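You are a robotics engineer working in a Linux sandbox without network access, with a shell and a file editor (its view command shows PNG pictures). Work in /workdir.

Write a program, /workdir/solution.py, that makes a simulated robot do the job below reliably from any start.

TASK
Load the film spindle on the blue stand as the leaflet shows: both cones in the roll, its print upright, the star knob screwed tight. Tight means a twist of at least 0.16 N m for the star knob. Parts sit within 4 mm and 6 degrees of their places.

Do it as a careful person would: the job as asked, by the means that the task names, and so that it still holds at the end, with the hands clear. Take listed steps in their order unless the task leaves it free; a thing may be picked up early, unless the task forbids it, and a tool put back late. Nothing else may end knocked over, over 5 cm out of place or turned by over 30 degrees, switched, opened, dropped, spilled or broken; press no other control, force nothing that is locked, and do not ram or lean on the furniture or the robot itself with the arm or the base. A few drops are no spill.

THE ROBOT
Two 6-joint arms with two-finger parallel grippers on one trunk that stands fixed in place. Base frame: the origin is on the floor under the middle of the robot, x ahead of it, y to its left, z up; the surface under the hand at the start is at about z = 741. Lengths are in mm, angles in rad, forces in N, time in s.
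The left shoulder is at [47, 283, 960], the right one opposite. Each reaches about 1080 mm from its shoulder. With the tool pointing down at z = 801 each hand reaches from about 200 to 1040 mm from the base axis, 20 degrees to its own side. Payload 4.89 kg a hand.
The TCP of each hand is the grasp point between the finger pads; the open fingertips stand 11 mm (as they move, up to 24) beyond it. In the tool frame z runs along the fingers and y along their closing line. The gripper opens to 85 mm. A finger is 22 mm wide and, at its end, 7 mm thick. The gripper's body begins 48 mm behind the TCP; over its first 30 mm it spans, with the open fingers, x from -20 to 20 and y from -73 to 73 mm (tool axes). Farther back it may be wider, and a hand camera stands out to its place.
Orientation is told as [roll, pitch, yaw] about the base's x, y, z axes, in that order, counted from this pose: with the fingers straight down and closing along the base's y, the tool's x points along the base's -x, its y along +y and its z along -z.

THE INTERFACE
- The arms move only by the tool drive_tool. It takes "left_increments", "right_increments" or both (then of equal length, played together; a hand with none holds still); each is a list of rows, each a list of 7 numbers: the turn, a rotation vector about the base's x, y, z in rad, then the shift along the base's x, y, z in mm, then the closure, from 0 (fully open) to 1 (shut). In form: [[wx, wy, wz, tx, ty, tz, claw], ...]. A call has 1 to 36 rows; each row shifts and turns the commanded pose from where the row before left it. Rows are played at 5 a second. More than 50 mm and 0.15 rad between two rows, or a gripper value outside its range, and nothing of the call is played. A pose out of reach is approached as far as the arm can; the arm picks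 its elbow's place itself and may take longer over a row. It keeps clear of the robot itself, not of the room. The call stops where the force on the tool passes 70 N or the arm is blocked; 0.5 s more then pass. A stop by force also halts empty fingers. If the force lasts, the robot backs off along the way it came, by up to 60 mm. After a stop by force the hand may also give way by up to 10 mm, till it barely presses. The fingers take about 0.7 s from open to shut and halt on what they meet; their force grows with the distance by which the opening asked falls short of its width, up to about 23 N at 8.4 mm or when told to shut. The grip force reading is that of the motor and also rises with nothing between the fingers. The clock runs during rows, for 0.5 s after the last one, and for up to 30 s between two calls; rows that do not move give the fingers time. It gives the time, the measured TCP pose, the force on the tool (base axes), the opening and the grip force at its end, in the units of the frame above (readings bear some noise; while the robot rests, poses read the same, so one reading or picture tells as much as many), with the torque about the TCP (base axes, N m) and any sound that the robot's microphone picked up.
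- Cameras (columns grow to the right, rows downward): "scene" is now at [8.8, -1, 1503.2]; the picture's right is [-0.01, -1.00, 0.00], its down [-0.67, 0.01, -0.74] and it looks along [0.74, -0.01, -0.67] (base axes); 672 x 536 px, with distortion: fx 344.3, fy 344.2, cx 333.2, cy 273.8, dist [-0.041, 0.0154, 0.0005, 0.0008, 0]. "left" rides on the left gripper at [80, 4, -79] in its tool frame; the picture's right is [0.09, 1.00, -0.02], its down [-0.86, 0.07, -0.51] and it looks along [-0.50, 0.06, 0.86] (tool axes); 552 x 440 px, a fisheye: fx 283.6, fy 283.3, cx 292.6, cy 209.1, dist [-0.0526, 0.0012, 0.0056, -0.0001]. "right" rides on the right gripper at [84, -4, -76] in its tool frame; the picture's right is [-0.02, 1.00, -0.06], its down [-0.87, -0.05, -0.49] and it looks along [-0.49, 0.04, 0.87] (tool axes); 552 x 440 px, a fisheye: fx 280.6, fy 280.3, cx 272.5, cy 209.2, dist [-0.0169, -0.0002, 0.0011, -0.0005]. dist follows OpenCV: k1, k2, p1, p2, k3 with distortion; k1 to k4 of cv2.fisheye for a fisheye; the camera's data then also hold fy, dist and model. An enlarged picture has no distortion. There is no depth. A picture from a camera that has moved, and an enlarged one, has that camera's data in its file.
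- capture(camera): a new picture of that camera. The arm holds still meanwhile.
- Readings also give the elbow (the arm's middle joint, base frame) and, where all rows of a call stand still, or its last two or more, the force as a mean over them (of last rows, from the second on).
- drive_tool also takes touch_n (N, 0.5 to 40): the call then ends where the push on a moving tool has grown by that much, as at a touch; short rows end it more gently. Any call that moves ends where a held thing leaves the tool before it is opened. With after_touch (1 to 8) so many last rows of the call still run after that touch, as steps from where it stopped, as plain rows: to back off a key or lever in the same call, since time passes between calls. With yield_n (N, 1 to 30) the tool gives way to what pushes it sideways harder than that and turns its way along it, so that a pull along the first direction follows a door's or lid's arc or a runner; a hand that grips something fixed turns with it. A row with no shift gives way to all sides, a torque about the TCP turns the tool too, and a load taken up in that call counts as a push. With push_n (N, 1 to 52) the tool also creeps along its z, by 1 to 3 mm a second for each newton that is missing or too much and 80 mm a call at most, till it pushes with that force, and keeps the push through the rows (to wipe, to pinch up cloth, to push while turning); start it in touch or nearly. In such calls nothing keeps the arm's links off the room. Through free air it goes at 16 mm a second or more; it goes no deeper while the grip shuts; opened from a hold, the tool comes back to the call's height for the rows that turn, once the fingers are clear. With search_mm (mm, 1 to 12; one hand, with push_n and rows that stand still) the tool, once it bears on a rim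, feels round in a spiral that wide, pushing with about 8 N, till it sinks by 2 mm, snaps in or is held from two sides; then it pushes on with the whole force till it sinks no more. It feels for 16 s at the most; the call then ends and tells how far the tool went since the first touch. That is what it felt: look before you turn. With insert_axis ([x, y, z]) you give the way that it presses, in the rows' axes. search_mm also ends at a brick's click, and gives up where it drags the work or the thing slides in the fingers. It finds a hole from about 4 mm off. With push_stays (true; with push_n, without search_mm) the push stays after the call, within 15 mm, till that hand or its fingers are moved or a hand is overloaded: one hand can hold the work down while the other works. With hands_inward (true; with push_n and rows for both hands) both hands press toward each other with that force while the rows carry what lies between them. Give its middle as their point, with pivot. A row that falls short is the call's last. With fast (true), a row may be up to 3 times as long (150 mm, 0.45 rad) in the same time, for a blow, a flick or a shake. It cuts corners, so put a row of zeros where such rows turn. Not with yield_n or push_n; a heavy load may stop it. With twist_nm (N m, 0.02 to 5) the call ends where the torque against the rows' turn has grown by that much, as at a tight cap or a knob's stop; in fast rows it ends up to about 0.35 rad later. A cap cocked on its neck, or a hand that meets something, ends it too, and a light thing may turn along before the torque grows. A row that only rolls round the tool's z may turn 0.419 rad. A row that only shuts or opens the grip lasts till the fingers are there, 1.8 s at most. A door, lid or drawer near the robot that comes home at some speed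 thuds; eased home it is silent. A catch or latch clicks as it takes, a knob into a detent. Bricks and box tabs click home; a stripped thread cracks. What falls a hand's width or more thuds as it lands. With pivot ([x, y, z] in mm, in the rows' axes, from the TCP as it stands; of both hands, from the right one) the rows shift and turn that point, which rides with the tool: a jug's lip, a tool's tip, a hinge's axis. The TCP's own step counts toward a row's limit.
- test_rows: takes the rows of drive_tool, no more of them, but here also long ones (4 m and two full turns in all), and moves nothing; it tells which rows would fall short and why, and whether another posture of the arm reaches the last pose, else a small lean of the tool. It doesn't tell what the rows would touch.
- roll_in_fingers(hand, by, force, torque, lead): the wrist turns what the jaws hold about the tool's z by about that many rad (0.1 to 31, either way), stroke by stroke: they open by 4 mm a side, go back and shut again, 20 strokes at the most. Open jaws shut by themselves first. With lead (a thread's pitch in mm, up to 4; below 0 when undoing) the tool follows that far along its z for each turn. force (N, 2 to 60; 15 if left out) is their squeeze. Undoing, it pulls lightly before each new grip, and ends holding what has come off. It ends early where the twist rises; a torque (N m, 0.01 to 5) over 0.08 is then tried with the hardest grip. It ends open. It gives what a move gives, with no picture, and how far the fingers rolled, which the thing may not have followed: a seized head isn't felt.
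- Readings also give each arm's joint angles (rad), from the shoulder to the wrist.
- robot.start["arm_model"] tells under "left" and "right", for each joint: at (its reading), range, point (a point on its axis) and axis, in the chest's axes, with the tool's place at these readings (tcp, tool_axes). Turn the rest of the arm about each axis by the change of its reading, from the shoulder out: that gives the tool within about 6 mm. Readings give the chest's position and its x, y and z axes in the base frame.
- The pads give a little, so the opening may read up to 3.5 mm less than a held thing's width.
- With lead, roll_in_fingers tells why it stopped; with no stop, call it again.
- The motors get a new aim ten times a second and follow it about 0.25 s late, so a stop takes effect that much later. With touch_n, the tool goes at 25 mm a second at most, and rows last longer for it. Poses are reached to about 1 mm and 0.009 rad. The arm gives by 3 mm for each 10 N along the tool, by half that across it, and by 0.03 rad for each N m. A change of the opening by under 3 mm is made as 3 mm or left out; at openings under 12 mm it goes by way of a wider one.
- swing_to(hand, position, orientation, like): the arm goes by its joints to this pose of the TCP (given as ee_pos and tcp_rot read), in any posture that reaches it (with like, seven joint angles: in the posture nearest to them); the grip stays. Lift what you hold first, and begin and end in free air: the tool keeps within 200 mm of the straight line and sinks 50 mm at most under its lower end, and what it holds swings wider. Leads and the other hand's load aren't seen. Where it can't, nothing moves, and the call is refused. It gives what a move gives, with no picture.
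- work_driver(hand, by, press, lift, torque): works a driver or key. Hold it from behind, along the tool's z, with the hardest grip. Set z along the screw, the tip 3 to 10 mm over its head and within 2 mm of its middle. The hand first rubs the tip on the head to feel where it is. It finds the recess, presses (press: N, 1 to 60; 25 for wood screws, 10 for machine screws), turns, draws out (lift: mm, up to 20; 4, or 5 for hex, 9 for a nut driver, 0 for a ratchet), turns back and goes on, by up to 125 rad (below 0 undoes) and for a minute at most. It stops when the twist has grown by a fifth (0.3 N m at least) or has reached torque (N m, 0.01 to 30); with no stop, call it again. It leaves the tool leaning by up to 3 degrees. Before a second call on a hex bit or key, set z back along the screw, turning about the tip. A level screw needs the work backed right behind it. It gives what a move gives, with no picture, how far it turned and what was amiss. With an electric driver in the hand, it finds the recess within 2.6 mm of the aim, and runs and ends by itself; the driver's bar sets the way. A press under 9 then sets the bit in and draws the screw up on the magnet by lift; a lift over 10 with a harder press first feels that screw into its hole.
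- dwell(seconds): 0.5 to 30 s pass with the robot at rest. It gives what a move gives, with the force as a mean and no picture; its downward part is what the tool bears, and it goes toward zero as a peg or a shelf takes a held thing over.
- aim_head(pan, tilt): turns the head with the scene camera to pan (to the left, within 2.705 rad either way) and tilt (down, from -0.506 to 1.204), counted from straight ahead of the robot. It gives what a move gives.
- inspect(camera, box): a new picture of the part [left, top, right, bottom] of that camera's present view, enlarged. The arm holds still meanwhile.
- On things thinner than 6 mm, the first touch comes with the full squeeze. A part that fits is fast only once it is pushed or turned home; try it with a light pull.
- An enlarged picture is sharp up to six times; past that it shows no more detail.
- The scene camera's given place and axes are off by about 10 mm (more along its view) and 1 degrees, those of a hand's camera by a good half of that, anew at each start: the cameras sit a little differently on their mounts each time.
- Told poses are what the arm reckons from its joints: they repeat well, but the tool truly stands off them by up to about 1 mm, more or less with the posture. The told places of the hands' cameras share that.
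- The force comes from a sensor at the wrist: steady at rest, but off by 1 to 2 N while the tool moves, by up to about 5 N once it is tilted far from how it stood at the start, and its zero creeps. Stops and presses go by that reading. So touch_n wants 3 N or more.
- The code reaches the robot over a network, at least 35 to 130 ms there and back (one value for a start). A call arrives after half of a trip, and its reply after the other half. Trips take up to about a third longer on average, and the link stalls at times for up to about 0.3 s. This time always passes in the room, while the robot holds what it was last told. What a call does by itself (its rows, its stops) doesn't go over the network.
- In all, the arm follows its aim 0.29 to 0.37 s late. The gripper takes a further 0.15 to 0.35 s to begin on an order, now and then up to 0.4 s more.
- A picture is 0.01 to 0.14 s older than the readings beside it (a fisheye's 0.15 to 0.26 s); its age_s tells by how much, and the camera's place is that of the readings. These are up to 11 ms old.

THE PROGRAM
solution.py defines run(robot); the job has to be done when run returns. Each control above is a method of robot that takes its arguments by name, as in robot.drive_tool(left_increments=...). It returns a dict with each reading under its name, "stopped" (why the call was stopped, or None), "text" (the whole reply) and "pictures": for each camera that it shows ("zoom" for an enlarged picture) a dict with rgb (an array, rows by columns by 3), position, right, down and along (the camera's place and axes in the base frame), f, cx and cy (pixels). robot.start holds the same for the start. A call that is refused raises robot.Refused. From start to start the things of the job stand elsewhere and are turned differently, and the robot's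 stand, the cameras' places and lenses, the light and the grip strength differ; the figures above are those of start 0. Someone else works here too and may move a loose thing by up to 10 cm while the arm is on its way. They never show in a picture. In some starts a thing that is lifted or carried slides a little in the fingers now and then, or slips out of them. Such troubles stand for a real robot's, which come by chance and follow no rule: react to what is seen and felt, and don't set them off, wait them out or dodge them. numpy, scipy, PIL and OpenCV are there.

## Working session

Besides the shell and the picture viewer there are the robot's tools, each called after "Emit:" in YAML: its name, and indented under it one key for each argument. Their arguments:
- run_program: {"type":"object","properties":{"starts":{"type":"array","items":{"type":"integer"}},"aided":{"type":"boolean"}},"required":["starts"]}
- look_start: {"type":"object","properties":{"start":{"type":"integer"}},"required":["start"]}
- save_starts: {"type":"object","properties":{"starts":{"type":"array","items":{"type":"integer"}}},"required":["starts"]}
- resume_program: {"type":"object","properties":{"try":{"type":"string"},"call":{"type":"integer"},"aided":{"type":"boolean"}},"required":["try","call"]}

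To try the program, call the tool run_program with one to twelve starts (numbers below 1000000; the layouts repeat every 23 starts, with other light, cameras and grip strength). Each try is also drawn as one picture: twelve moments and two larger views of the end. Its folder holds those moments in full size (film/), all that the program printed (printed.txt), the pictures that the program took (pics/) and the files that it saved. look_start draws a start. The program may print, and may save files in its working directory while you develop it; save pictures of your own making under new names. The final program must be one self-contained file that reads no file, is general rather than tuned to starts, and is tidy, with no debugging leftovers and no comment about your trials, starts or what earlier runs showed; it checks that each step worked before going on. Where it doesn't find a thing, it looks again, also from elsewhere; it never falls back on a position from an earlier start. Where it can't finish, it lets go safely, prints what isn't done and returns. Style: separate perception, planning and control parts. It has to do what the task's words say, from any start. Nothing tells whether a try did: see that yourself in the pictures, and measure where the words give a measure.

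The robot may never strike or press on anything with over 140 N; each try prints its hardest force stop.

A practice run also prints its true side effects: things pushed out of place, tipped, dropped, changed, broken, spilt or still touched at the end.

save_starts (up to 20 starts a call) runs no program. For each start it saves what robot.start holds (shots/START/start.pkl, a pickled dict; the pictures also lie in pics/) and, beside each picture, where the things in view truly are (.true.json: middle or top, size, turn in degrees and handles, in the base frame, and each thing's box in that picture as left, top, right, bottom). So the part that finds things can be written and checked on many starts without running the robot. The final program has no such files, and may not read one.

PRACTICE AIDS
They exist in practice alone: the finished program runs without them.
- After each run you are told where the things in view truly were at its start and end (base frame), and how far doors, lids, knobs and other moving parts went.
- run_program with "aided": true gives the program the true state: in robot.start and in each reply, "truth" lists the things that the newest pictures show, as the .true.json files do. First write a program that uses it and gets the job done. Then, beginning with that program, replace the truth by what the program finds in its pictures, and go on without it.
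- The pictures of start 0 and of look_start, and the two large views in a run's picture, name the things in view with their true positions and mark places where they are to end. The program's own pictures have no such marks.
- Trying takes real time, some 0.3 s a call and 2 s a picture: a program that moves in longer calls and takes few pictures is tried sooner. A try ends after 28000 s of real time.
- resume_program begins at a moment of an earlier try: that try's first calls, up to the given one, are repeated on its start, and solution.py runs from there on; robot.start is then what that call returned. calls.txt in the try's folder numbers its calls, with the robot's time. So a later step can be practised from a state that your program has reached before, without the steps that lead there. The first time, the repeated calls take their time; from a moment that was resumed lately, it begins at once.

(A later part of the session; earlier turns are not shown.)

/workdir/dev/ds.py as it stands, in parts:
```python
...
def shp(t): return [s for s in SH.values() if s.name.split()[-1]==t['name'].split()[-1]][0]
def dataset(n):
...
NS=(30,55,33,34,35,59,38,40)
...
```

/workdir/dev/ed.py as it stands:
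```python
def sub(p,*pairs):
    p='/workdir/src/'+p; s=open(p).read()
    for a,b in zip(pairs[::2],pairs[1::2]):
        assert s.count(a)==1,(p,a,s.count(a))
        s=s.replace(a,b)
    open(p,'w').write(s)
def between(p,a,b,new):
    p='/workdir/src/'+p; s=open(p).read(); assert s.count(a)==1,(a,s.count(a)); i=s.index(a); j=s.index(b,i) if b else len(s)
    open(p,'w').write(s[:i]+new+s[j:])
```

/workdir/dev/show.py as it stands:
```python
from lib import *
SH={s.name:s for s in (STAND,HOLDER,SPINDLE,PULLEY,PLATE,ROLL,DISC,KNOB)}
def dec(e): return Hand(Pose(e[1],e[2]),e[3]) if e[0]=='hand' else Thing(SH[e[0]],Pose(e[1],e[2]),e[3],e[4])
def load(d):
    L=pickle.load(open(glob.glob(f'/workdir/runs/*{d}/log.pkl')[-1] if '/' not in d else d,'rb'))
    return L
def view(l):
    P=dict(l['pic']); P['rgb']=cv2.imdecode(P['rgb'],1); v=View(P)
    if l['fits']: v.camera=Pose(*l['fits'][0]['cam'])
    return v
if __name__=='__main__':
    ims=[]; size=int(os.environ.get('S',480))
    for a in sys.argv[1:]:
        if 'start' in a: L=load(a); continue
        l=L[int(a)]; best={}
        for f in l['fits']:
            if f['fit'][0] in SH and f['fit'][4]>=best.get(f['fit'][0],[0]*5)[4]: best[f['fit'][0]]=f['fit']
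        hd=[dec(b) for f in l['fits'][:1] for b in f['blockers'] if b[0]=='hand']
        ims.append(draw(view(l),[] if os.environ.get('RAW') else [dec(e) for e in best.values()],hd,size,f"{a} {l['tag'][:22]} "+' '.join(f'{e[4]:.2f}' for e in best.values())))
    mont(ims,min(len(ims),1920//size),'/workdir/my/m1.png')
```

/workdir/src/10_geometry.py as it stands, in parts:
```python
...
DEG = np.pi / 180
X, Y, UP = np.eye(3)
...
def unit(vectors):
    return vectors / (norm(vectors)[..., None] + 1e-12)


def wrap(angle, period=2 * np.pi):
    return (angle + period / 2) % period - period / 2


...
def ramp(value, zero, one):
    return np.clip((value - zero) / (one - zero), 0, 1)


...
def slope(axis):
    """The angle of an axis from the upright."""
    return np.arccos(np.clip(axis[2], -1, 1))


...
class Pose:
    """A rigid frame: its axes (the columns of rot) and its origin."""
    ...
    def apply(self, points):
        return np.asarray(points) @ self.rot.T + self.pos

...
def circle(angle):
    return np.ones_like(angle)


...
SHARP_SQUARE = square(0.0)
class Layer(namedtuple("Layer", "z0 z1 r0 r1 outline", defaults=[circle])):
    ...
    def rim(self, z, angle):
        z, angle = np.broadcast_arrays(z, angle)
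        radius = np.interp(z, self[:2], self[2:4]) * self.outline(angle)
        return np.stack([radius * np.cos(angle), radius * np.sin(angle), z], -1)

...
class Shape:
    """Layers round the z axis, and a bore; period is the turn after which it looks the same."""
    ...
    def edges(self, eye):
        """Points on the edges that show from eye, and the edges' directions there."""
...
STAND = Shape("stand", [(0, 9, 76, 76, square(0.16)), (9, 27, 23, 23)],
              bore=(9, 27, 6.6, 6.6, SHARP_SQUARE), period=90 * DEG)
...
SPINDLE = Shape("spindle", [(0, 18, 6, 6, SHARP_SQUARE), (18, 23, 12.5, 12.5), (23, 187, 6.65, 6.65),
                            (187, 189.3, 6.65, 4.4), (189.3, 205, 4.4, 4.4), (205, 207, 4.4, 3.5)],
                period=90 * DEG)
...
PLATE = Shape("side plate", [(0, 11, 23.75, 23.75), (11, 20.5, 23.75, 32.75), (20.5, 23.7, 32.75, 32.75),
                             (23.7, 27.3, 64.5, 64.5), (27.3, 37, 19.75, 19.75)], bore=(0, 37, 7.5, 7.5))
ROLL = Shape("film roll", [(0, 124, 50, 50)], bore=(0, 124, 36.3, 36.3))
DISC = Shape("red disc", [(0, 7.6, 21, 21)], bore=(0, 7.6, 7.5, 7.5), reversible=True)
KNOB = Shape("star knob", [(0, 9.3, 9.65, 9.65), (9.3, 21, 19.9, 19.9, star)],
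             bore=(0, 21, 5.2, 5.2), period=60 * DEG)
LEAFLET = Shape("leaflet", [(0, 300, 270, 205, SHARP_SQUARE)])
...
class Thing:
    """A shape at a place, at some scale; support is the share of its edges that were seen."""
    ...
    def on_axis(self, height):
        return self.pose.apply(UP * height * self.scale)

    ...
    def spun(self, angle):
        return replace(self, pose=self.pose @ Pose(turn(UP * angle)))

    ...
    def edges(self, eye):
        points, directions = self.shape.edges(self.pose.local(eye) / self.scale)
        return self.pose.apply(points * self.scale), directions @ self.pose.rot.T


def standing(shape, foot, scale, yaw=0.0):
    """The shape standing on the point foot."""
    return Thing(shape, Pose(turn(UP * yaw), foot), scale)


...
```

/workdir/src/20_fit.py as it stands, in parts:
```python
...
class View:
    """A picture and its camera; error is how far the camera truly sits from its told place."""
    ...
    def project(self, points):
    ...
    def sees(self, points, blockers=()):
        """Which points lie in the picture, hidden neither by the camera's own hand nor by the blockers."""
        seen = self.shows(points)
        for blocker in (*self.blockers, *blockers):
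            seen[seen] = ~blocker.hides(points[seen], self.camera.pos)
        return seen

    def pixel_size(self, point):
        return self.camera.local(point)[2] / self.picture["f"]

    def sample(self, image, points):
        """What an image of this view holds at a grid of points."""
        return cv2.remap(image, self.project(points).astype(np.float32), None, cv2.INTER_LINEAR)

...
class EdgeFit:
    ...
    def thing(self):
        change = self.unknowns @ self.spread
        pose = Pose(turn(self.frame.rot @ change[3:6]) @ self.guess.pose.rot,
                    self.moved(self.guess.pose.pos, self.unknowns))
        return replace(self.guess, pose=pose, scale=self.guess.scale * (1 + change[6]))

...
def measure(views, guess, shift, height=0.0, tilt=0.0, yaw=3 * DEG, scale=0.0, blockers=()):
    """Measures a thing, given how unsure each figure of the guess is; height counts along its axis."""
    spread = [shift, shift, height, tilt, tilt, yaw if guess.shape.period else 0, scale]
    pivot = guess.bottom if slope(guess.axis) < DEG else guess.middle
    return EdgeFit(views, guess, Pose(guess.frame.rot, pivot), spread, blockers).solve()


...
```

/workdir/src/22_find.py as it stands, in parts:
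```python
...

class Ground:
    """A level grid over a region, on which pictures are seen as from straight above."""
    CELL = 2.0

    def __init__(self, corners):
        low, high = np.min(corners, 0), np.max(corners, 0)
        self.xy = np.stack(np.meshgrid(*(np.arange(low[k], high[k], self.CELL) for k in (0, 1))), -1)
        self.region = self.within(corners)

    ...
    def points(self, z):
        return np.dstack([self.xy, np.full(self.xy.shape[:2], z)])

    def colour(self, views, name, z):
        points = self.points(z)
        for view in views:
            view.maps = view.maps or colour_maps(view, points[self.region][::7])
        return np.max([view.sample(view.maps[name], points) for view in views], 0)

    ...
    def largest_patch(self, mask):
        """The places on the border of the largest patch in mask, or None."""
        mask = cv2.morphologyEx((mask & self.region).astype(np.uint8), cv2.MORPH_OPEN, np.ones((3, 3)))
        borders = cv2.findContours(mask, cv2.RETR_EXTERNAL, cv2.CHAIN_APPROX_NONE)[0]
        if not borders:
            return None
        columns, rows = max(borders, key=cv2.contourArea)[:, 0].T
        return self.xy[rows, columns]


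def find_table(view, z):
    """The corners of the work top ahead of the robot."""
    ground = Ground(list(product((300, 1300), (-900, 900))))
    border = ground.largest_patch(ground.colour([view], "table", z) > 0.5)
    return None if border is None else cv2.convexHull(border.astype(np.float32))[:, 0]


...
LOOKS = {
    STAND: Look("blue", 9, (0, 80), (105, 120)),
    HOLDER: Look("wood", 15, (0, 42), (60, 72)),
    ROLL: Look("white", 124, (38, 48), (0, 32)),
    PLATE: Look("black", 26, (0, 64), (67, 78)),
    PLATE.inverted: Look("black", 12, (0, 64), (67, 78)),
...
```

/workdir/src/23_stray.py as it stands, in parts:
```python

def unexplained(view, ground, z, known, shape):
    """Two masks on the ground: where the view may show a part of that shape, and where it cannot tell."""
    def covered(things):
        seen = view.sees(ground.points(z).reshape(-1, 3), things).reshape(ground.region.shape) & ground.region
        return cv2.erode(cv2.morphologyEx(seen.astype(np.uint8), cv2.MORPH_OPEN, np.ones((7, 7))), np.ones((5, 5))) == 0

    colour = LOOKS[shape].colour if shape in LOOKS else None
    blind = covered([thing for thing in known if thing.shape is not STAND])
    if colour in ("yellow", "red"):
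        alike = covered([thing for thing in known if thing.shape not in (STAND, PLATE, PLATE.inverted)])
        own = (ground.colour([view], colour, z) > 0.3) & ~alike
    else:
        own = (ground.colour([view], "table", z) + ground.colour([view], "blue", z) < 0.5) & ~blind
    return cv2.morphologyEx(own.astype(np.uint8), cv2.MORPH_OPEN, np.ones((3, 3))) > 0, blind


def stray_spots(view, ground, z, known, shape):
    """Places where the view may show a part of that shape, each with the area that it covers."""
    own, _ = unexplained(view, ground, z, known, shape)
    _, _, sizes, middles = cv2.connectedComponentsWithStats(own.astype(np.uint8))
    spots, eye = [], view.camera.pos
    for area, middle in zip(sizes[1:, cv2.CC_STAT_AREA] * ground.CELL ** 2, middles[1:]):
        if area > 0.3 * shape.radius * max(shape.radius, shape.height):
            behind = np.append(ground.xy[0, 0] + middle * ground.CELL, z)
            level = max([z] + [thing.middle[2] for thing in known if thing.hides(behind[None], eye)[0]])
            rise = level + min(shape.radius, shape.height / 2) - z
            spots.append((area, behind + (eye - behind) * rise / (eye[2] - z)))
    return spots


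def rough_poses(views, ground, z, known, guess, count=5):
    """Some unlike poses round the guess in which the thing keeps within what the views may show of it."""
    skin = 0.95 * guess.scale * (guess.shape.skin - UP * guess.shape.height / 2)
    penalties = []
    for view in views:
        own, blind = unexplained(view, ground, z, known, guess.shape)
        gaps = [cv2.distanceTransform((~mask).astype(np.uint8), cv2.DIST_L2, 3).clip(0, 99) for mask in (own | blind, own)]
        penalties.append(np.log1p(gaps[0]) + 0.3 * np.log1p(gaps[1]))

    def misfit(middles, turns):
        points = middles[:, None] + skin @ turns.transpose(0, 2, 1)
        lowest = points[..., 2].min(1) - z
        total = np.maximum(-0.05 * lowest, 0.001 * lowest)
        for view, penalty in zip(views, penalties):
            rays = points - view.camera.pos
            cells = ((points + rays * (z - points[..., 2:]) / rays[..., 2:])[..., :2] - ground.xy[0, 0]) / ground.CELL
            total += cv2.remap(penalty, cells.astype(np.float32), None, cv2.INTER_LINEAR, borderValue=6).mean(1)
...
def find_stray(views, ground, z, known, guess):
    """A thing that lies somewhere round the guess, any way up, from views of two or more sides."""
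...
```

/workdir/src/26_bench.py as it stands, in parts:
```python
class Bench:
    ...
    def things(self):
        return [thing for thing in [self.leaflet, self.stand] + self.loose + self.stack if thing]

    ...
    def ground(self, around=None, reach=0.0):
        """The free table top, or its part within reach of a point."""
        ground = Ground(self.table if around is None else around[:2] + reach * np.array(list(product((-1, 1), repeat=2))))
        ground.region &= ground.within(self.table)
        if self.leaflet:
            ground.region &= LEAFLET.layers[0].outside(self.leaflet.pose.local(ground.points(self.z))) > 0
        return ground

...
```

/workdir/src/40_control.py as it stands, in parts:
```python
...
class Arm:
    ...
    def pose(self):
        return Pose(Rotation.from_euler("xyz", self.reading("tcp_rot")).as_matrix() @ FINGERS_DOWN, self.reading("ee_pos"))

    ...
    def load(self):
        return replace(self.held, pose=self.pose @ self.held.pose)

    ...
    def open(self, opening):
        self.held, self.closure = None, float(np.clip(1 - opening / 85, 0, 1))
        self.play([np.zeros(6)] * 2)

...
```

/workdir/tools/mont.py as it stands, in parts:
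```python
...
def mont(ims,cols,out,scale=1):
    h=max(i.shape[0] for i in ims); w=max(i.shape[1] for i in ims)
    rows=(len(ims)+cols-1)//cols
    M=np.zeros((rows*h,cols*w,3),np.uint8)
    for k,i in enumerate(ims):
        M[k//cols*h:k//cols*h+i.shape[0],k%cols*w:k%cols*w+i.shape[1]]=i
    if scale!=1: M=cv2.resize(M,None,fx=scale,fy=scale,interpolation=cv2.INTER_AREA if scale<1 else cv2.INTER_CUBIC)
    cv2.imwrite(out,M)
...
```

View /workdir/my/m1.png

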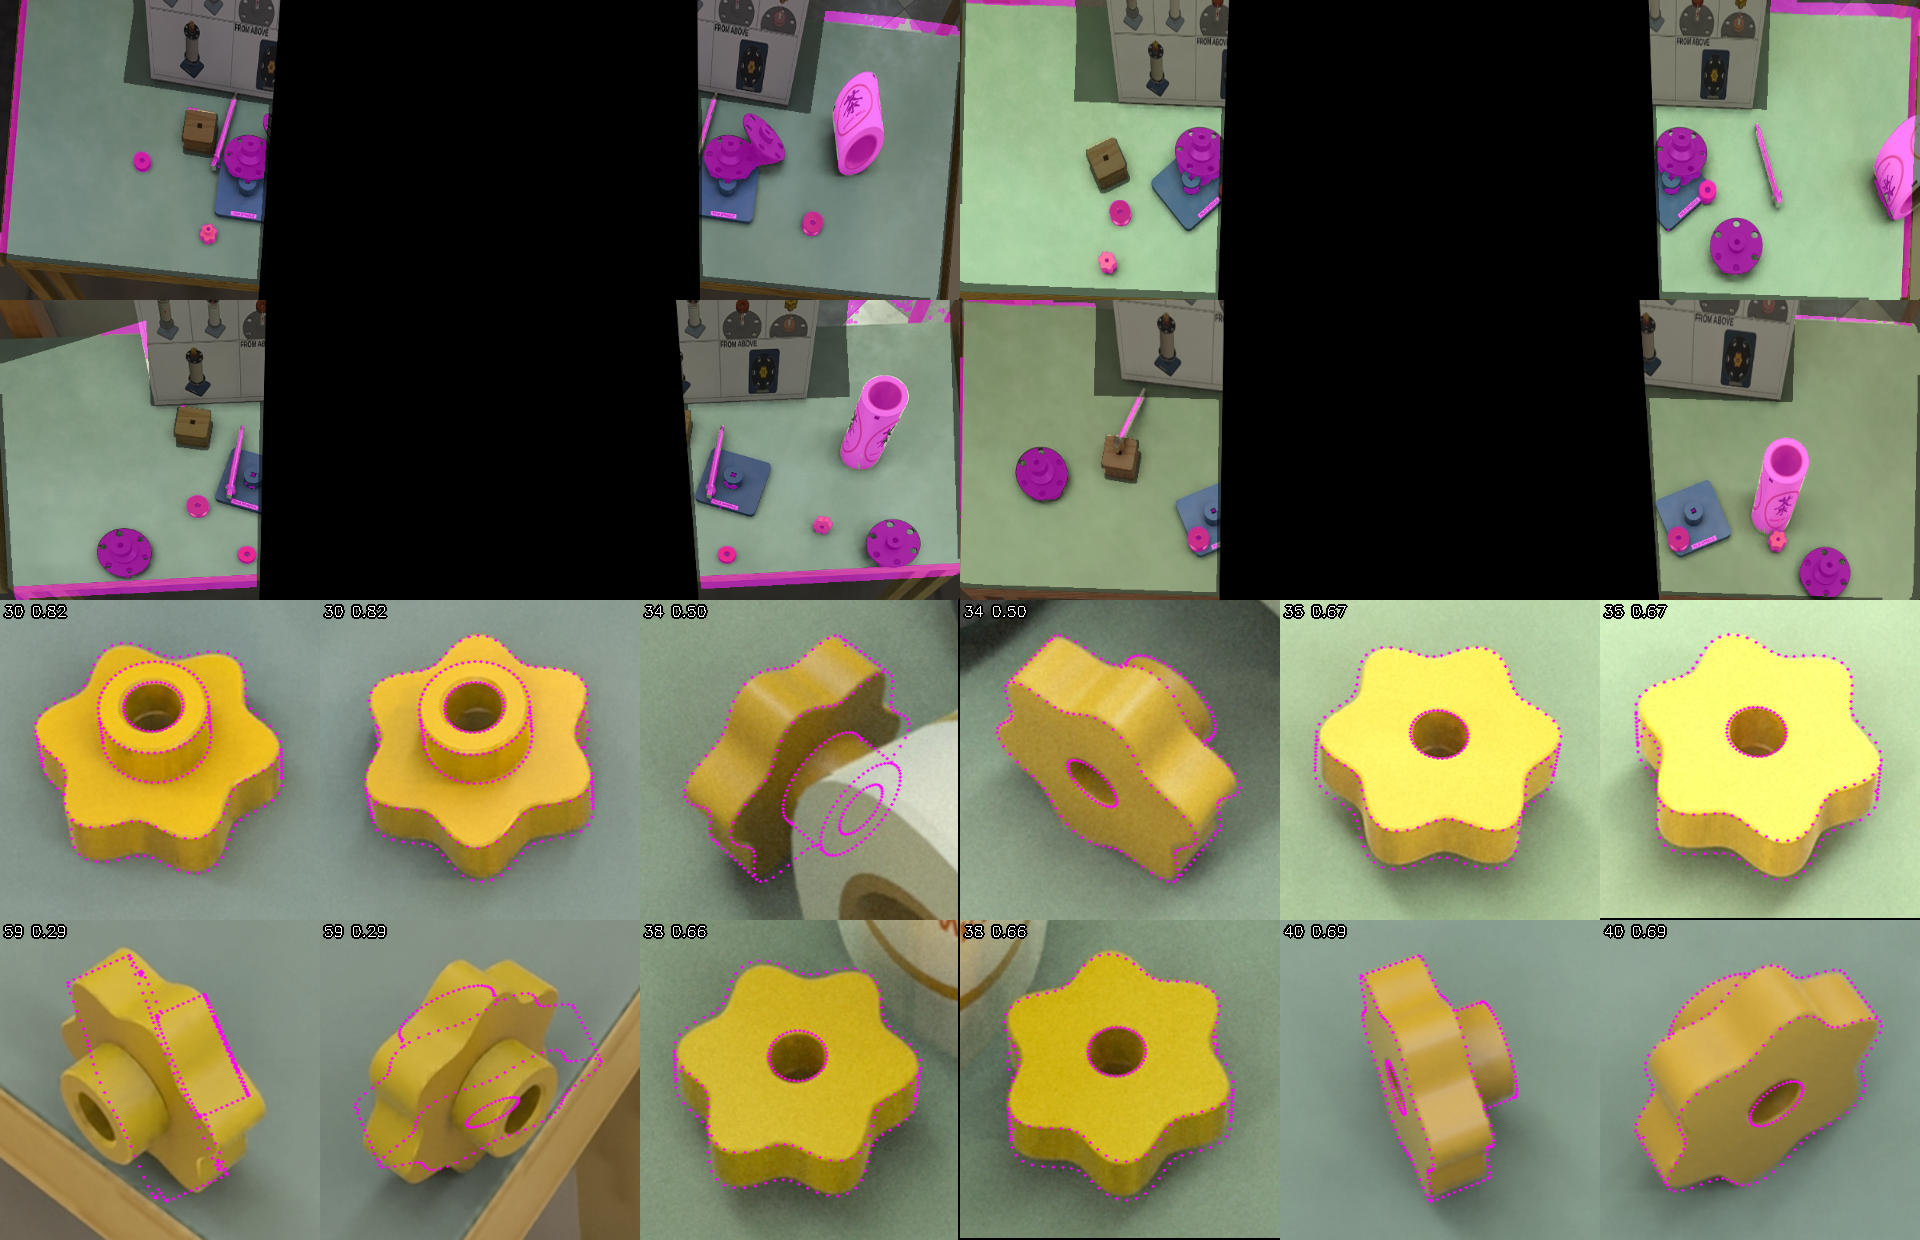

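```bash
cd /workdir/dev && cat > e_.py <<'E'
from ed import *
between('23_stray.py','    colour = LOOKS[shape].colour if','    return cv2.morphologyEx(own','''    blind = covered([thing for thing in known if thing.shape is not STAND])
    if shape in (SPINDLE, ROLL):
        own = (ground.colour([view], "table", z) + ground.colour([view], "blue", z) < 0.5) & ~blind
    else:
        plain = {STAND, PLATE, PLATE.inverted} - {shape, shape.inverted}
        own = ((ground.colour([view], LOOKS[shape].colour, z) > 0.3)
               & ~covered([thing for thing in known if thing.shape not in plain]))
''')
sub('23_stray.py','count=5','count=8')
sub('22_find.py','''    return None if border is None else cv2.convexHull(border.astype(np.float32))[:, 0]
''','''    if border is None:
        return None
    corners = cv2.convexHull(border.astype(np.float32))[:, 0]
    return corners - 8 * np.sign(corners - border.mean(0))
''','"""The corners of the work top ahead of the robot."""','"""The corners of the work top ahead of the robot, just inside its rim."""')
E
python3 e_.py; sed -i "s/^    T={}$/    T={}; b.table=find_table(vw(L[k-2]),b.z)/" ds.py
cat > t13.py <<'E'
from ds import *
def unwrap(views,r,known=()):
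    a,z=np.meshgrid(np.arange(0,360,1.0)*DEG,np.arange(123,0,-1.0)); P=r.pose.apply(ROLL.layers[0].rim(z,a)*r.scale); N=unit(P-r.pose.apply(z[...,None]*UP*r.scale))
    out=np.zeros(P.shape,np.uint8); best=np.full(a.shape,0.3)
    for v in views:
        f=np.sum(N*unit(v.camera.pos-P),-1)*v.sees(P.reshape(-1,3),known).reshape(a.shape); m=f>best; out[m]=v.sample(v.picture['rgb'],P)[m]; best=np.maximum(best,f)
    return out[...,::-1]
if __name__=='__main__':
  ims=[]; R=[]
  for n in NS:
    b,H,T=dataset(n)
    for t,V in T:
        if 'roll' in t['name']:
            for v in V: v.blockers=[v.hand]
            c=np.array(t['centre']); r=find_stray(V,b.ground(c,300),b.z,b.things(),standing(ROLL,c-UP*62,b.scale)); ims.append(unwrap(V,r)); R.append(([(v.picture,v.camera.rot,v.camera.pos) for v in V],r.pose.rot,r.pose.pos,r.scale,f'lying{n}'))
  for f in sorted(glob.glob('/workdir/runs/02[13]_start*/log.pkl')):
    L=load(f)
    for cams in (('scene',),('left','right')):
        c=[(l,x) for l in L if l['cam'] in cams for x in l['fits'] if x['fit'][0]=='film roll' and x['fit'][4]>0.6]
        if c:
            l,x=c[0]; v=view(l); v.camera=Pose(*x['cam']); r=dec(x['fit']); R.append(([(v.picture,v.camera.rot,v.camera.pos)],r.pose.rot,r.pose.pos,r.scale,f[14:-8]+cams[0]))
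            if len(ims)<30: ims.append(unwrap([v],r))
  pickle.dump(R,open('/workdir/my/rolls.pkl','wb')); mont(ims,5,'/workdir/my/m1.png')
E
(python3 t11.py knob,plate,pulley 59 34 40 > /tmp/a.txt 2>&1 & python3 t13.py; wait); cat /tmp/a.txt
```

```text
59 brass pulley [(5168, 476), (3344, 46), (2316, 5)] sup 0.25 err [-43.5  52.1  25.4] tilt 114/0 2.9s 3.7s
59 side plate [(17664, 443), (12896, 5), (3104, 419), (1432, 335)] sup 0.72 err [-0.1 -0.5 -1.5] tilt 180/0 3.4s 5.6s
59 star knob [(5168, 1045), (3148, 618), (1312, 14)] sup 0.41 err [-13.5  -8.1  -7.7] tilt 66/90 4.0s 4.0s
34 brass pulley [(4440, 296), (3776, 616), (2640, 5), (2620, 5)] sup 0.93 err [-0.8  0.4 -0. ] tilt 180/0 5.0s 3.3s
34 side plate [(21680, 51), (4376, 715), (2708, 163)] sup 0.10 err [16.1 19.9  8. ] tilt 157/11 4.0s 4.3s
34 side plate [(14372, 10), (8408, 395), (4376, 972), (2708, 445)] sup 0.68 err [-0.5  1.6 -0.4] tilt 0/180 4.0s 4.5s
34 star knob [(4440, 97), (3776, 847), (1576, 15)] sup 0.50 err [-0.5  0.4 -0.2] tilt 91/90 3.4s 2.8s
40 brass pulley [(2676, 5)] sup 0.77 err [-1.3  0.1 -1.5] tilt 178/0 3.1s 2.3s
40 side plate [(22100, 361), (13752, 6), (10332, 328), (1568, 1007)] sup 0.51 err [-1.2 -0.3 -1.9] tilt 179/0 4.0s 4.8s
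40 side plate [(22100, 412), (12512, 3), (10332, 449), (1568, 633)] sup 0.68 err [-0.6 -0.1 -0.2] tilt 0/180 4.0s 4.5s
40 star knob [(1672, 9)] sup 0.69 err [-0.4  0.2 -0. ] tilt 91/90 3.6s 3.0s
```

View /workdir/my/m1.png

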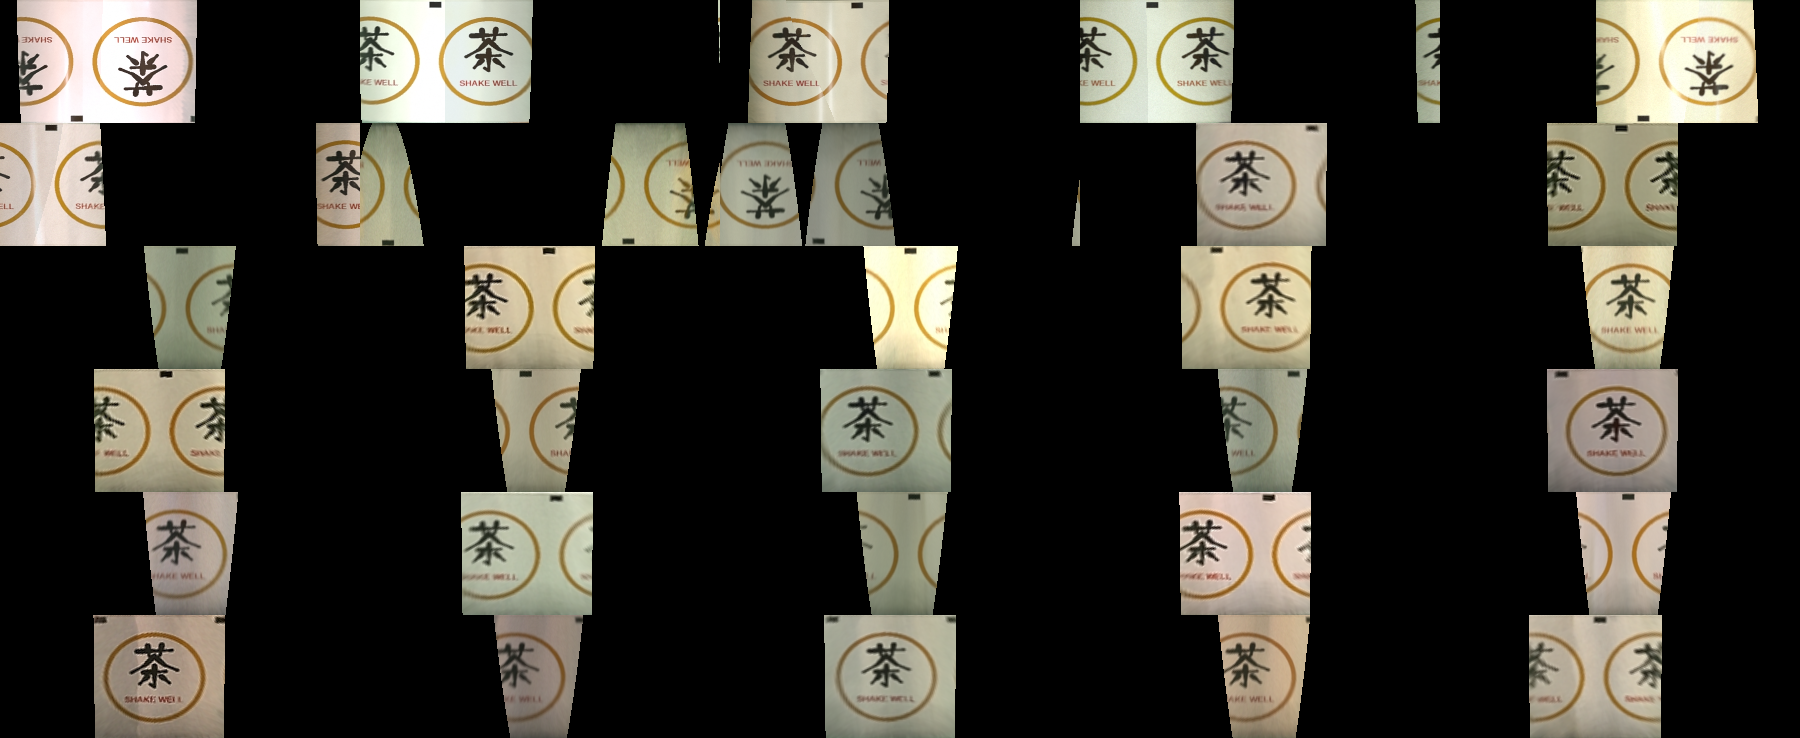

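```bash
cd /workdir/dev && cat > e_.py <<'E'
from ed import *
between('23_stray.py','def unexplained','def stray_spots','''def unexplained(view, ground, z, known, shape):
    """Two masks on the ground: where the view seems to show a part of that shape, and where one could be."""
    def shown(things):
        seen = view.sees(ground.points(z).reshape(-1, 3), things).reshape(ground.region.shape)
        return cv2.erode(opened(seen, 7), np.ones((5, 5))) > 0

    plain = {STAND}  # things against which the part stands out
    if shape in (SPINDLE, ROLL):
        match = ground.colour([view], "table", z) + ground.colour([view], "blue", z) < 0.5
    else:
        match = ground.colour([view], LOOKS[shape].colour, z) > 0.3
        plain |= {PLATE, PLATE.inverted} - {shape, shape.inverted}
    clear = shown([thing for thing in known if thing.shape not in plain])
    bare = clear & shown([thing for thing in known if thing.shape in plain - {STAND}])
    return opened(match & clear & ground.region, 3) > 0, match | ~bare


''')
sub('23_stray.py','''        own, blind = unexplained(view, ground, z, known, guess.shape)
        gaps = [cv2.distanceTransform((~mask).astype(np.uint8), cv2.DIST_L2, 3).clip(0, 99) for mask in (own | blind, own)]
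        penalties.append(np.log1p(gaps[0]) + 0.3 * np.log1p(gaps[1]))
''','''        gaps = [cv2.distanceTransform(np.uint8(~mask), cv2.DIST_L2, 3).clip(0, 99)
                for mask in unexplained(view, ground, z, known, guess.shape)]
        penalties.append(0.3 * np.log1p(gaps[0]) + np.log1p(gaps[1]))
''')
sub('22_find.py','''class Ground:''','''def opened(mask, size):
    """The mask without what is narrower than size."""
    return cv2.morphologyEx(np.uint8(mask), cv2.MORPH_OPEN, np.ones((size, size)))


class Ground:''','''        mask = cv2.morphologyEx((mask & self.region).astype(np.uint8), cv2.MORPH_OPEN, np.ones((3, 3)))
        borders = cv2.findContours(mask, cv2.RETR_EXTERNAL''','''        borders = cv2.findContours(opened(mask & self.region, 3), cv2.RETR_EXTERNAL''')
open('/workdir/src/23_stray.py','a').write('''

def ink_moment(views, roll, known):
    angles, heights = np.meshgrid(np.arange(360) * DEG, np.arange(4.0, ROLL.height - 3))
    wall = roll.pose.apply(ROLL.layers[0].rim(heights, angles) * roll.scale)
    outward, moment = unit(wall[0] - roll.on_axis(heights[0, 0])), 0.0
    for view in views:
        facing = np.sum(outward * unit(view.camera.pos - wall), -1) > 0.35
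        seen = facing & view.sees(wall.reshape(-1, 3), known).reshape(facing.shape)
        red = view.sample(view.picture["rgb"], wall)[..., 0] + 1.0
        ink = ramp(red / np.percentile(red, 70, axis=0), 0.7, 0.5)
        moment += np.sum(ink * (seen & seen[::-1]) * np.clip(heights - ROLL.height / 2, -25, 25))
    return moment
''')
E
python3 e_.py; cat > t14.py <<'E'
from ds import *
o=[]
for V,R,p,s,name in pickle.load(open('/workdir/my/rolls.pkl','rb')):
    vs=[]
    for P,a,b in V: v=View(P); v.camera=Pose(a,b); vs.append(v)
    o.append(f"{name.replace('_start','/')[-10:]}:{ink_moment(vs,Thing(ROLL,Pose(R,p),s),[])/100:.0f}")
print(*o)
E
(python3 t11.py knob,spindle > /tmp/a.txt 2>&1 & python3 t14.py; python3 t11.py roll,plate > /tmp/b.txt 2>&1;  wait); cat /tmp/a.txt /tmp/b.txt | sed -e 's/\[(.*)\] //' -e 's/ [0-9.]*s [0-9.]*s//' | paste - - 
```

```text
lying30:-168 lying55:193 lying33:196 lying34:199 lying35:-182 lying59:151 lying38:5 lying40:-78 21/10scene:77 21/11scene:81 021/11left:14 21/12scene:78 021/12left:14 21/15scene:70 021/15left:66 21/17scene:88 021/17left:14 21/32scene:77 021/32left:4 21/36scene:56 021/36left:63 021/6scene:75 021/6left:13 021/7scene:89 021/7left:14 023/0scene:64 023/0left:30 023/1scene:66 023/1left:54 23/14scene:78 023/14left:12 23/16scene:77 023/16left:6 23/18scene:52 023/18left:44 23/19scene:54 023/19left:25 023/2scene:66 023/2left:9 023/3scene:68 023/3left:66 023/4scene:89 023/4left:10 023/5scene:71 023/8scene:50 023/8left:64
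30 spindle sup 0.64 err [-0.8 -1.   0.1] tilt 91/92	30 star knob sup 0.82 err [-0.4 -0.2 -0.8] tilt 179/180
55 spindle sup 0.50 err [-0.  -0.3 -0.8] tilt 100/100	33 spindle sup 0.64 err [ 0.5 -1.2 -0.6] tilt 92/92
34 spindle sup 0.45 err [-0.6 -0.1 -1.3] tilt 100/100	34 star knob sup 0.51 err [-0.3  0.5 -0.2] tilt 92/90
35 spindle sup 0.41 err [ 0.5 -0.  -0.6] tilt 92/92	35 star knob sup 0.67 err [-1.  -0.8 -0.3] tilt 3/0
59 spindle sup 0.51 err [-0.3 -0.6 -0.7] tilt 94/94	59 star knob sup 0.36 err [-3.7 -0.5 -2.4] tilt 111/90
38 spindle sup 0.52 err [-0.5 -0.8 -0.9] tilt 100/100	38 star knob sup 0.56 err [-1.3  0.1 -0.6] tilt 7/0
40 spindle sup 0.52 err [-0.9  0.4 -0.9] tilt 92/93	40 star knob sup 0.69 err [-0.3  0.3  0.1] tilt 90/90
30 side plate sup 0.63 err [-0.3 -0.3  0. ] tilt 172/8	30 film roll sup 0.95 err [-0.   0.2  0.4] tilt 90/90
30 side plate sup 0.68 err [ 0.3 -0.3  0.7] tilt 28/152	55 side plate sup 0.67 err [-0.2  0.4 -1.3] tilt 179/0
55 film roll sup 0.79 err [ 0.1 -0.1 -0.8] tilt 90/90	33 side plate sup 0.64 err [-0.8 -0.4 -0.2] tilt 166/14
33 film roll sup 0.58 err [ 0.3 -1.6 -0.8] tilt 90/90	34 side plate sup 0.09 err [-1.7 38.7 14.5] tilt 155/11
34 film roll sup 0.73 err [-0.9  1.7 -0.6] tilt 90/90	34 side plate sup 0.69 err [-0.5  1.5 -0.3] tilt 1/180
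35 side plate sup 0.59 err [-1.1 -0.3 -0.8] tilt 173/7	35 film roll sup 0.88 err [ 0.1  0.6 -0.8] tilt 90/90
35 side plate sup 0.70 err [-0.4  0.  -1. ] tilt 0/180	59 side plate sup 0.72 err [-0.1 -0.5 -1.5] tilt 180/0
59 film roll sup 0.78 err [ 0.6 -0.9 -1.1] tilt 90/90	38 side plate sup 0.72 err [ 0.7  0.2 -1. ] tilt 180/0
38 film roll sup 0.72 err [ 0.4 -0.7 -2.1] tilt 0/0	38 side plate sup 0.68 err [-0.7 -1.  -0.8] tilt 180/0
40 side plate sup 0.53 err [-1.4 -0.4 -1.6] tilt 179/0	40 film roll sup 0.79 err [ 0.1 -0.1 -0.4] tilt 0/0
40 side plate sup 0.68 err [-0.6 -0.1 -0.3] tilt 0/180	
```

```bash
cd /workdir/dev && cat > t15.py <<'E'
from ds import *
which=sys.argv[1]; D=[]
for n in NS:
    b,H,T=dataset(n)
    for t,V in T:
        if which in t['name'] and not (which=='knob' and n==59):
            for v in V: v.blockers=[v.hand]
            s=shp(t); c=np.array(t['centre']); D.append((V,find_stray(V,b.ground(c,300),b.z,b.things(),standing(s,c-UP*s.height/2,b.scale)),b))
if which=='knob':
    def make(p): return Shape('star knob',[(0,p[0],p[1],p[1]),(p[0],p[2],p[3],p[3],lambda a:1+(p[4]*np.cos(6*a)+p[5]*np.cos(12*a))/20)],bore=(0,p[2],p[6],p[6]),period=60*DEG)
    p=np.array([9.3,9.65,21,19.9,2.3,0,5.2])
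    def ev(p):
        s=make(p); R=[measure(V,replace(r,shape=s),.7,.7,2*DEG,2*DEG) for V,r,b in D]; return np.mean([r.support for r in R]),R
    best,R=ev(p)
    for st in (0.6,0.3,0.3,0.15):
        for k in range(len(p)):
            for sg in (1,-1):
                q=p.copy(); q[k]+=sg*st; e,Q=ev(q)
                if e>best: best,p,R=e,q,Q; break
        D=[(V,r,b) for (V,_,b),r in zip(D,R)]; print(best,p,[(round(r.support,2),round(slope(r.axis)/DEG)) for r in R],flush=True)
else:
    ims=[]; foot=Shape('f',[(0,26,13,13)])
    for V,r,b in D:
        for v in V:
            uv=v.project(r.on_axis(12)); rad=22/v.pixel_size(r.bottom); o=(uv-rad).astype(int); k=240/(2*rad)
            im=cv2.warpAffine(v.picture['rgb'][...,::-1],np.array([[k,0,-o[0]*k],[0,k,-o[1]*k]]),(240,240),flags=cv2.INTER_CUBIC); raw=im.copy()
            for u in (v.project(r.edges(v.camera.pos)[0])-o)*k: cv2.circle(im,(int(u[0]*16),int(u[1]*16)),12,(255,0,255),-1,cv2.LINE_AA,4)
            ims+=[raw[::-1,::-1].copy(),im[::-1,::-1].copy()]
    mont(ims,8,'/workdir/my/m1.png')
E
(python3 t15.py knob > /tmp/a.txt 2>&1 & python3 t15.py spindle; wait); cat /tmp/a.txt
```

```text
0.7018057821246627 [ 9.9   9.05 21.   19.3   2.3   0.    5.2 ] [(0.83, 179), (0.59, 90), (0.97, 0), (0.26, 36), (0.86, 90)]
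0.7165327300610145 [ 9.9   9.35 21.   19.6   2.3   0.    4.9 ] [(0.9, 179), (0.6, 90), (0.94, 0), (0.27, 36), (0.88, 90)]
0.7165327300610145 [ 9.9   9.35 21.   19.6   2.3   0.    4.9 ] [(0.9, 179), (0.6, 90), (0.94, 0), (0.27, 36), (0.88, 90)]
0.7313369065015544 [ 9.9   9.35 20.85 19.45  2.3   0.    5.05] [(0.9, 179), (0.62, 90), (0.99, 0), (0.27, 35), (0.88, 90)]
```

View /workdir/my/m1.png

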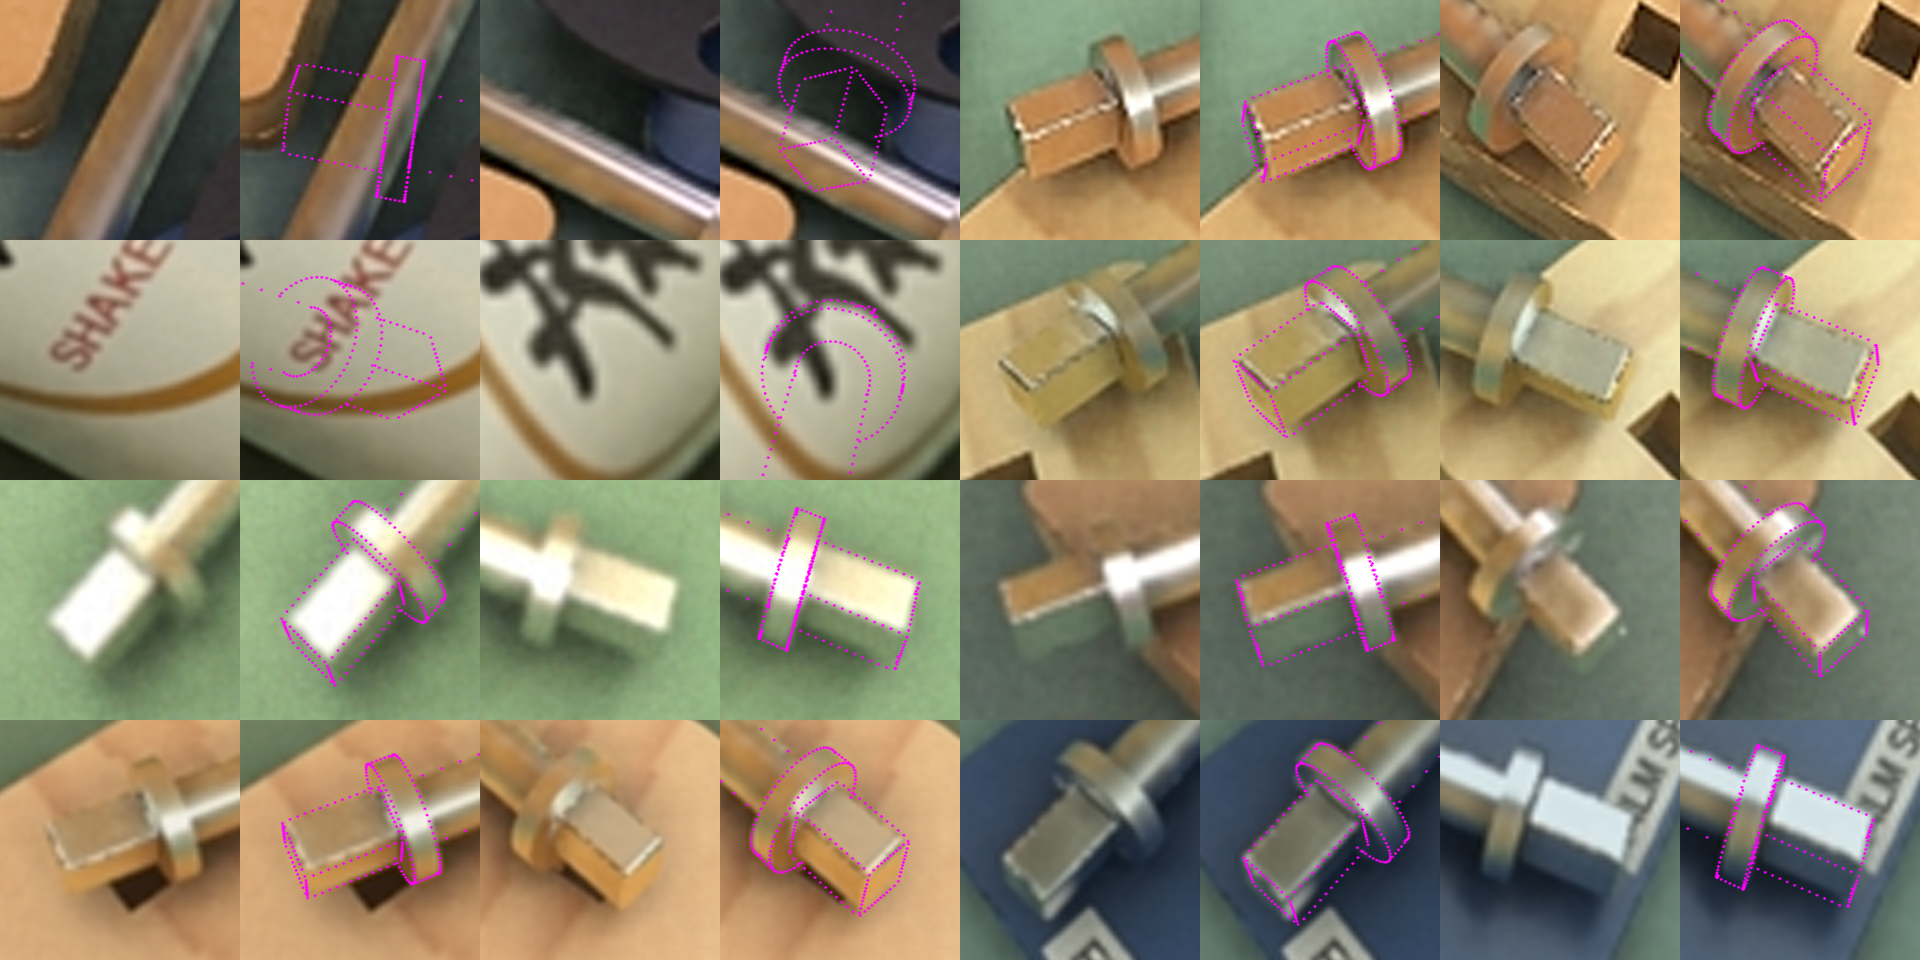

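```bash
cd /workdir/dev && cat > e_.py <<'E'
from ed import *
sub('10_geometry.py','''[(0, 9.3, 9.65, 9.65), (9.3, 21, 19.9, 19.9, star)],
             bore=(0, 21, 5.2, 5.2)''','''[(0, 9.9, 9.35, 9.35), (9.9, 20.9, 19.45, 19.45, star)],
             bore=(0, 20.9, 5.05, 5.05)''')
sub('23_stray.py','''    return opened(match & clear & ground.region, 3) > 0, match | ~bare
''','''    seeming = match & clear & ground.region
    return opened(seeming, 3) > opened(seeming, int(2.5 * shape.radius / ground.CELL)), match | ~bare
''')
E
python3 e_.py; cat > t16.py <<'E'
from ds import *
D=[]
for n in NS:
    b,H,T=dataset(n)
    for t,V in T:
        if 'spindle' in t['name']:
            for v in V: v.blockers=[v.hand]
            s=shp(t); c=np.array(t['centre']); r=find_stray(V,b.ground(c,300),b.z,b.things(),standing(s,c-UP*s.height/2,b.scale)); print(n,round(r.support,2),end='; ')
            if r.support>.35: D.append((V,r,b))
def make(p): return Shape("spindle", [(p[0], p[2], p[1], p[1], SHARP_SQUARE), (p[2], 23, p[3], p[3]), (23, p[5], p[4], p[4]),(p[5], p[6], p[4], p[7]), (p[6], p[8], p[7], p[7]), (p[8], p[9], p[7], p[10])],period=90 * DEG)
p=np.array([0,6,18,12.5,6.65,187,189.3,4.4,205,207,3.5])
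def ev(p):
    s=make(p); R=[measure(V,replace(r,shape=s),.3,.5,.3*DEG,3*DEG) for V,r,b in D]; return np.mean([r.support for r in R]),R
best,R=ev(p); print(best)
for st in (0.4,0.4,0.2):
    for k in range(len(p)):
        for sg in (-1,1):
            q=p.copy(); q[k]+=sg*st*(2 if k in(5,6,8,9) else 1); e,Q=ev(q)
            if e>best: best,p,R=e,q,Q; break
    D=[(V,r,b) for (V,_,b),r in zip(D,R)]; print(best,p,[round(r.support,2) for r in R],flush=True)
E
cat > t17.py <<'E'
from ds import *
def held():
    for f in sorted(glob.glob('/workdir/runs/02[13]_start*/log.pkl')):
        L=load(f); c=[l for l in L if l['tag'].startswith('measure_load<start_on') and l['fits'][0]['fit'][0]=='spindle']
        if c:
            l=c[-1]; v=view(l); v.blockers=[dec(b) for b in l['fits'][0]['blockers']]; tr=[t['yaw'] for t in l['truth'] or [] if t['name']=='spindle']
            yield f[14:-8],v,dec(l['fits'][0]['fit']),tr[0]*DEG if tr else dec(l['fits'][2]['fit']).yaw,bool(tr)
def crop(v,r,size=192,over=True):
    uv=v.project(r.on_axis(9)); rad=17/v.pixel_size(r.bottom); o=(uv-rad).astype(int); k=size/(2*rad)
    im=cv2.warpAffine(v.picture['rgb'][...,::-1],np.array([[k,0,-o[0]*k],[0,k,-o[1]*k]]),(size,size),flags=cv2.INTER_CUBIC); im=(255*(im/255.)**.7).astype(np.uint8)
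    for u in (v.project(r.edges(v.camera.pos)[0])-o)*k if over else []: cv2.circle(im,(int(u[0]*16),int(u[1]*16)),10,(255,0,255),-1,cv2.LINE_AA,4)
    return im[::-1,::-1].copy()
if __name__=='__main__':
    ims=[]
    for n,v,r,y,t in held(): r=r.spun(wrap(y-r.yaw,np.pi/2)); ims+=[crop(v,r,over=False),crop(v,r)]
    mont(ims,10,'/workdir/my/m1.png')
E
(python3 t16.py > /tmp/a.txt 2>&1 & python3 t17.py; wait); cat /tmp/a.txt
```

```text
30 0.64; 55 0.5; 33 0.64; 34 0.45; 35 0.41; 59 0.5; 38 0.53; 40 0.51; 0.5224610697884267
0.5689790699675537 [  0.     5.6   18.    12.1    6.25 187.8  190.1    4.   205.8  206.2    3.1 ] [0.68, 0.52, 0.68, 0.51, 0.49, 0.53, 0.6, 0.54]
0.5711625213870113 [  0.4    5.6   18.    12.1    6.25 187.8  190.1    4.   205.8  206.2    3.1 ] [0.67, 0.53, 0.68, 0.53, 0.49, 0.53, 0.6, 0.54]
0.5801971122613514 [  0.2    5.4   18.    12.1    6.25 187.8  190.1    4.   205.8  206.2    2.9 ] [0.68, 0.53, 0.67, 0.53, 0.5, 0.54, 0.63, 0.57]
```

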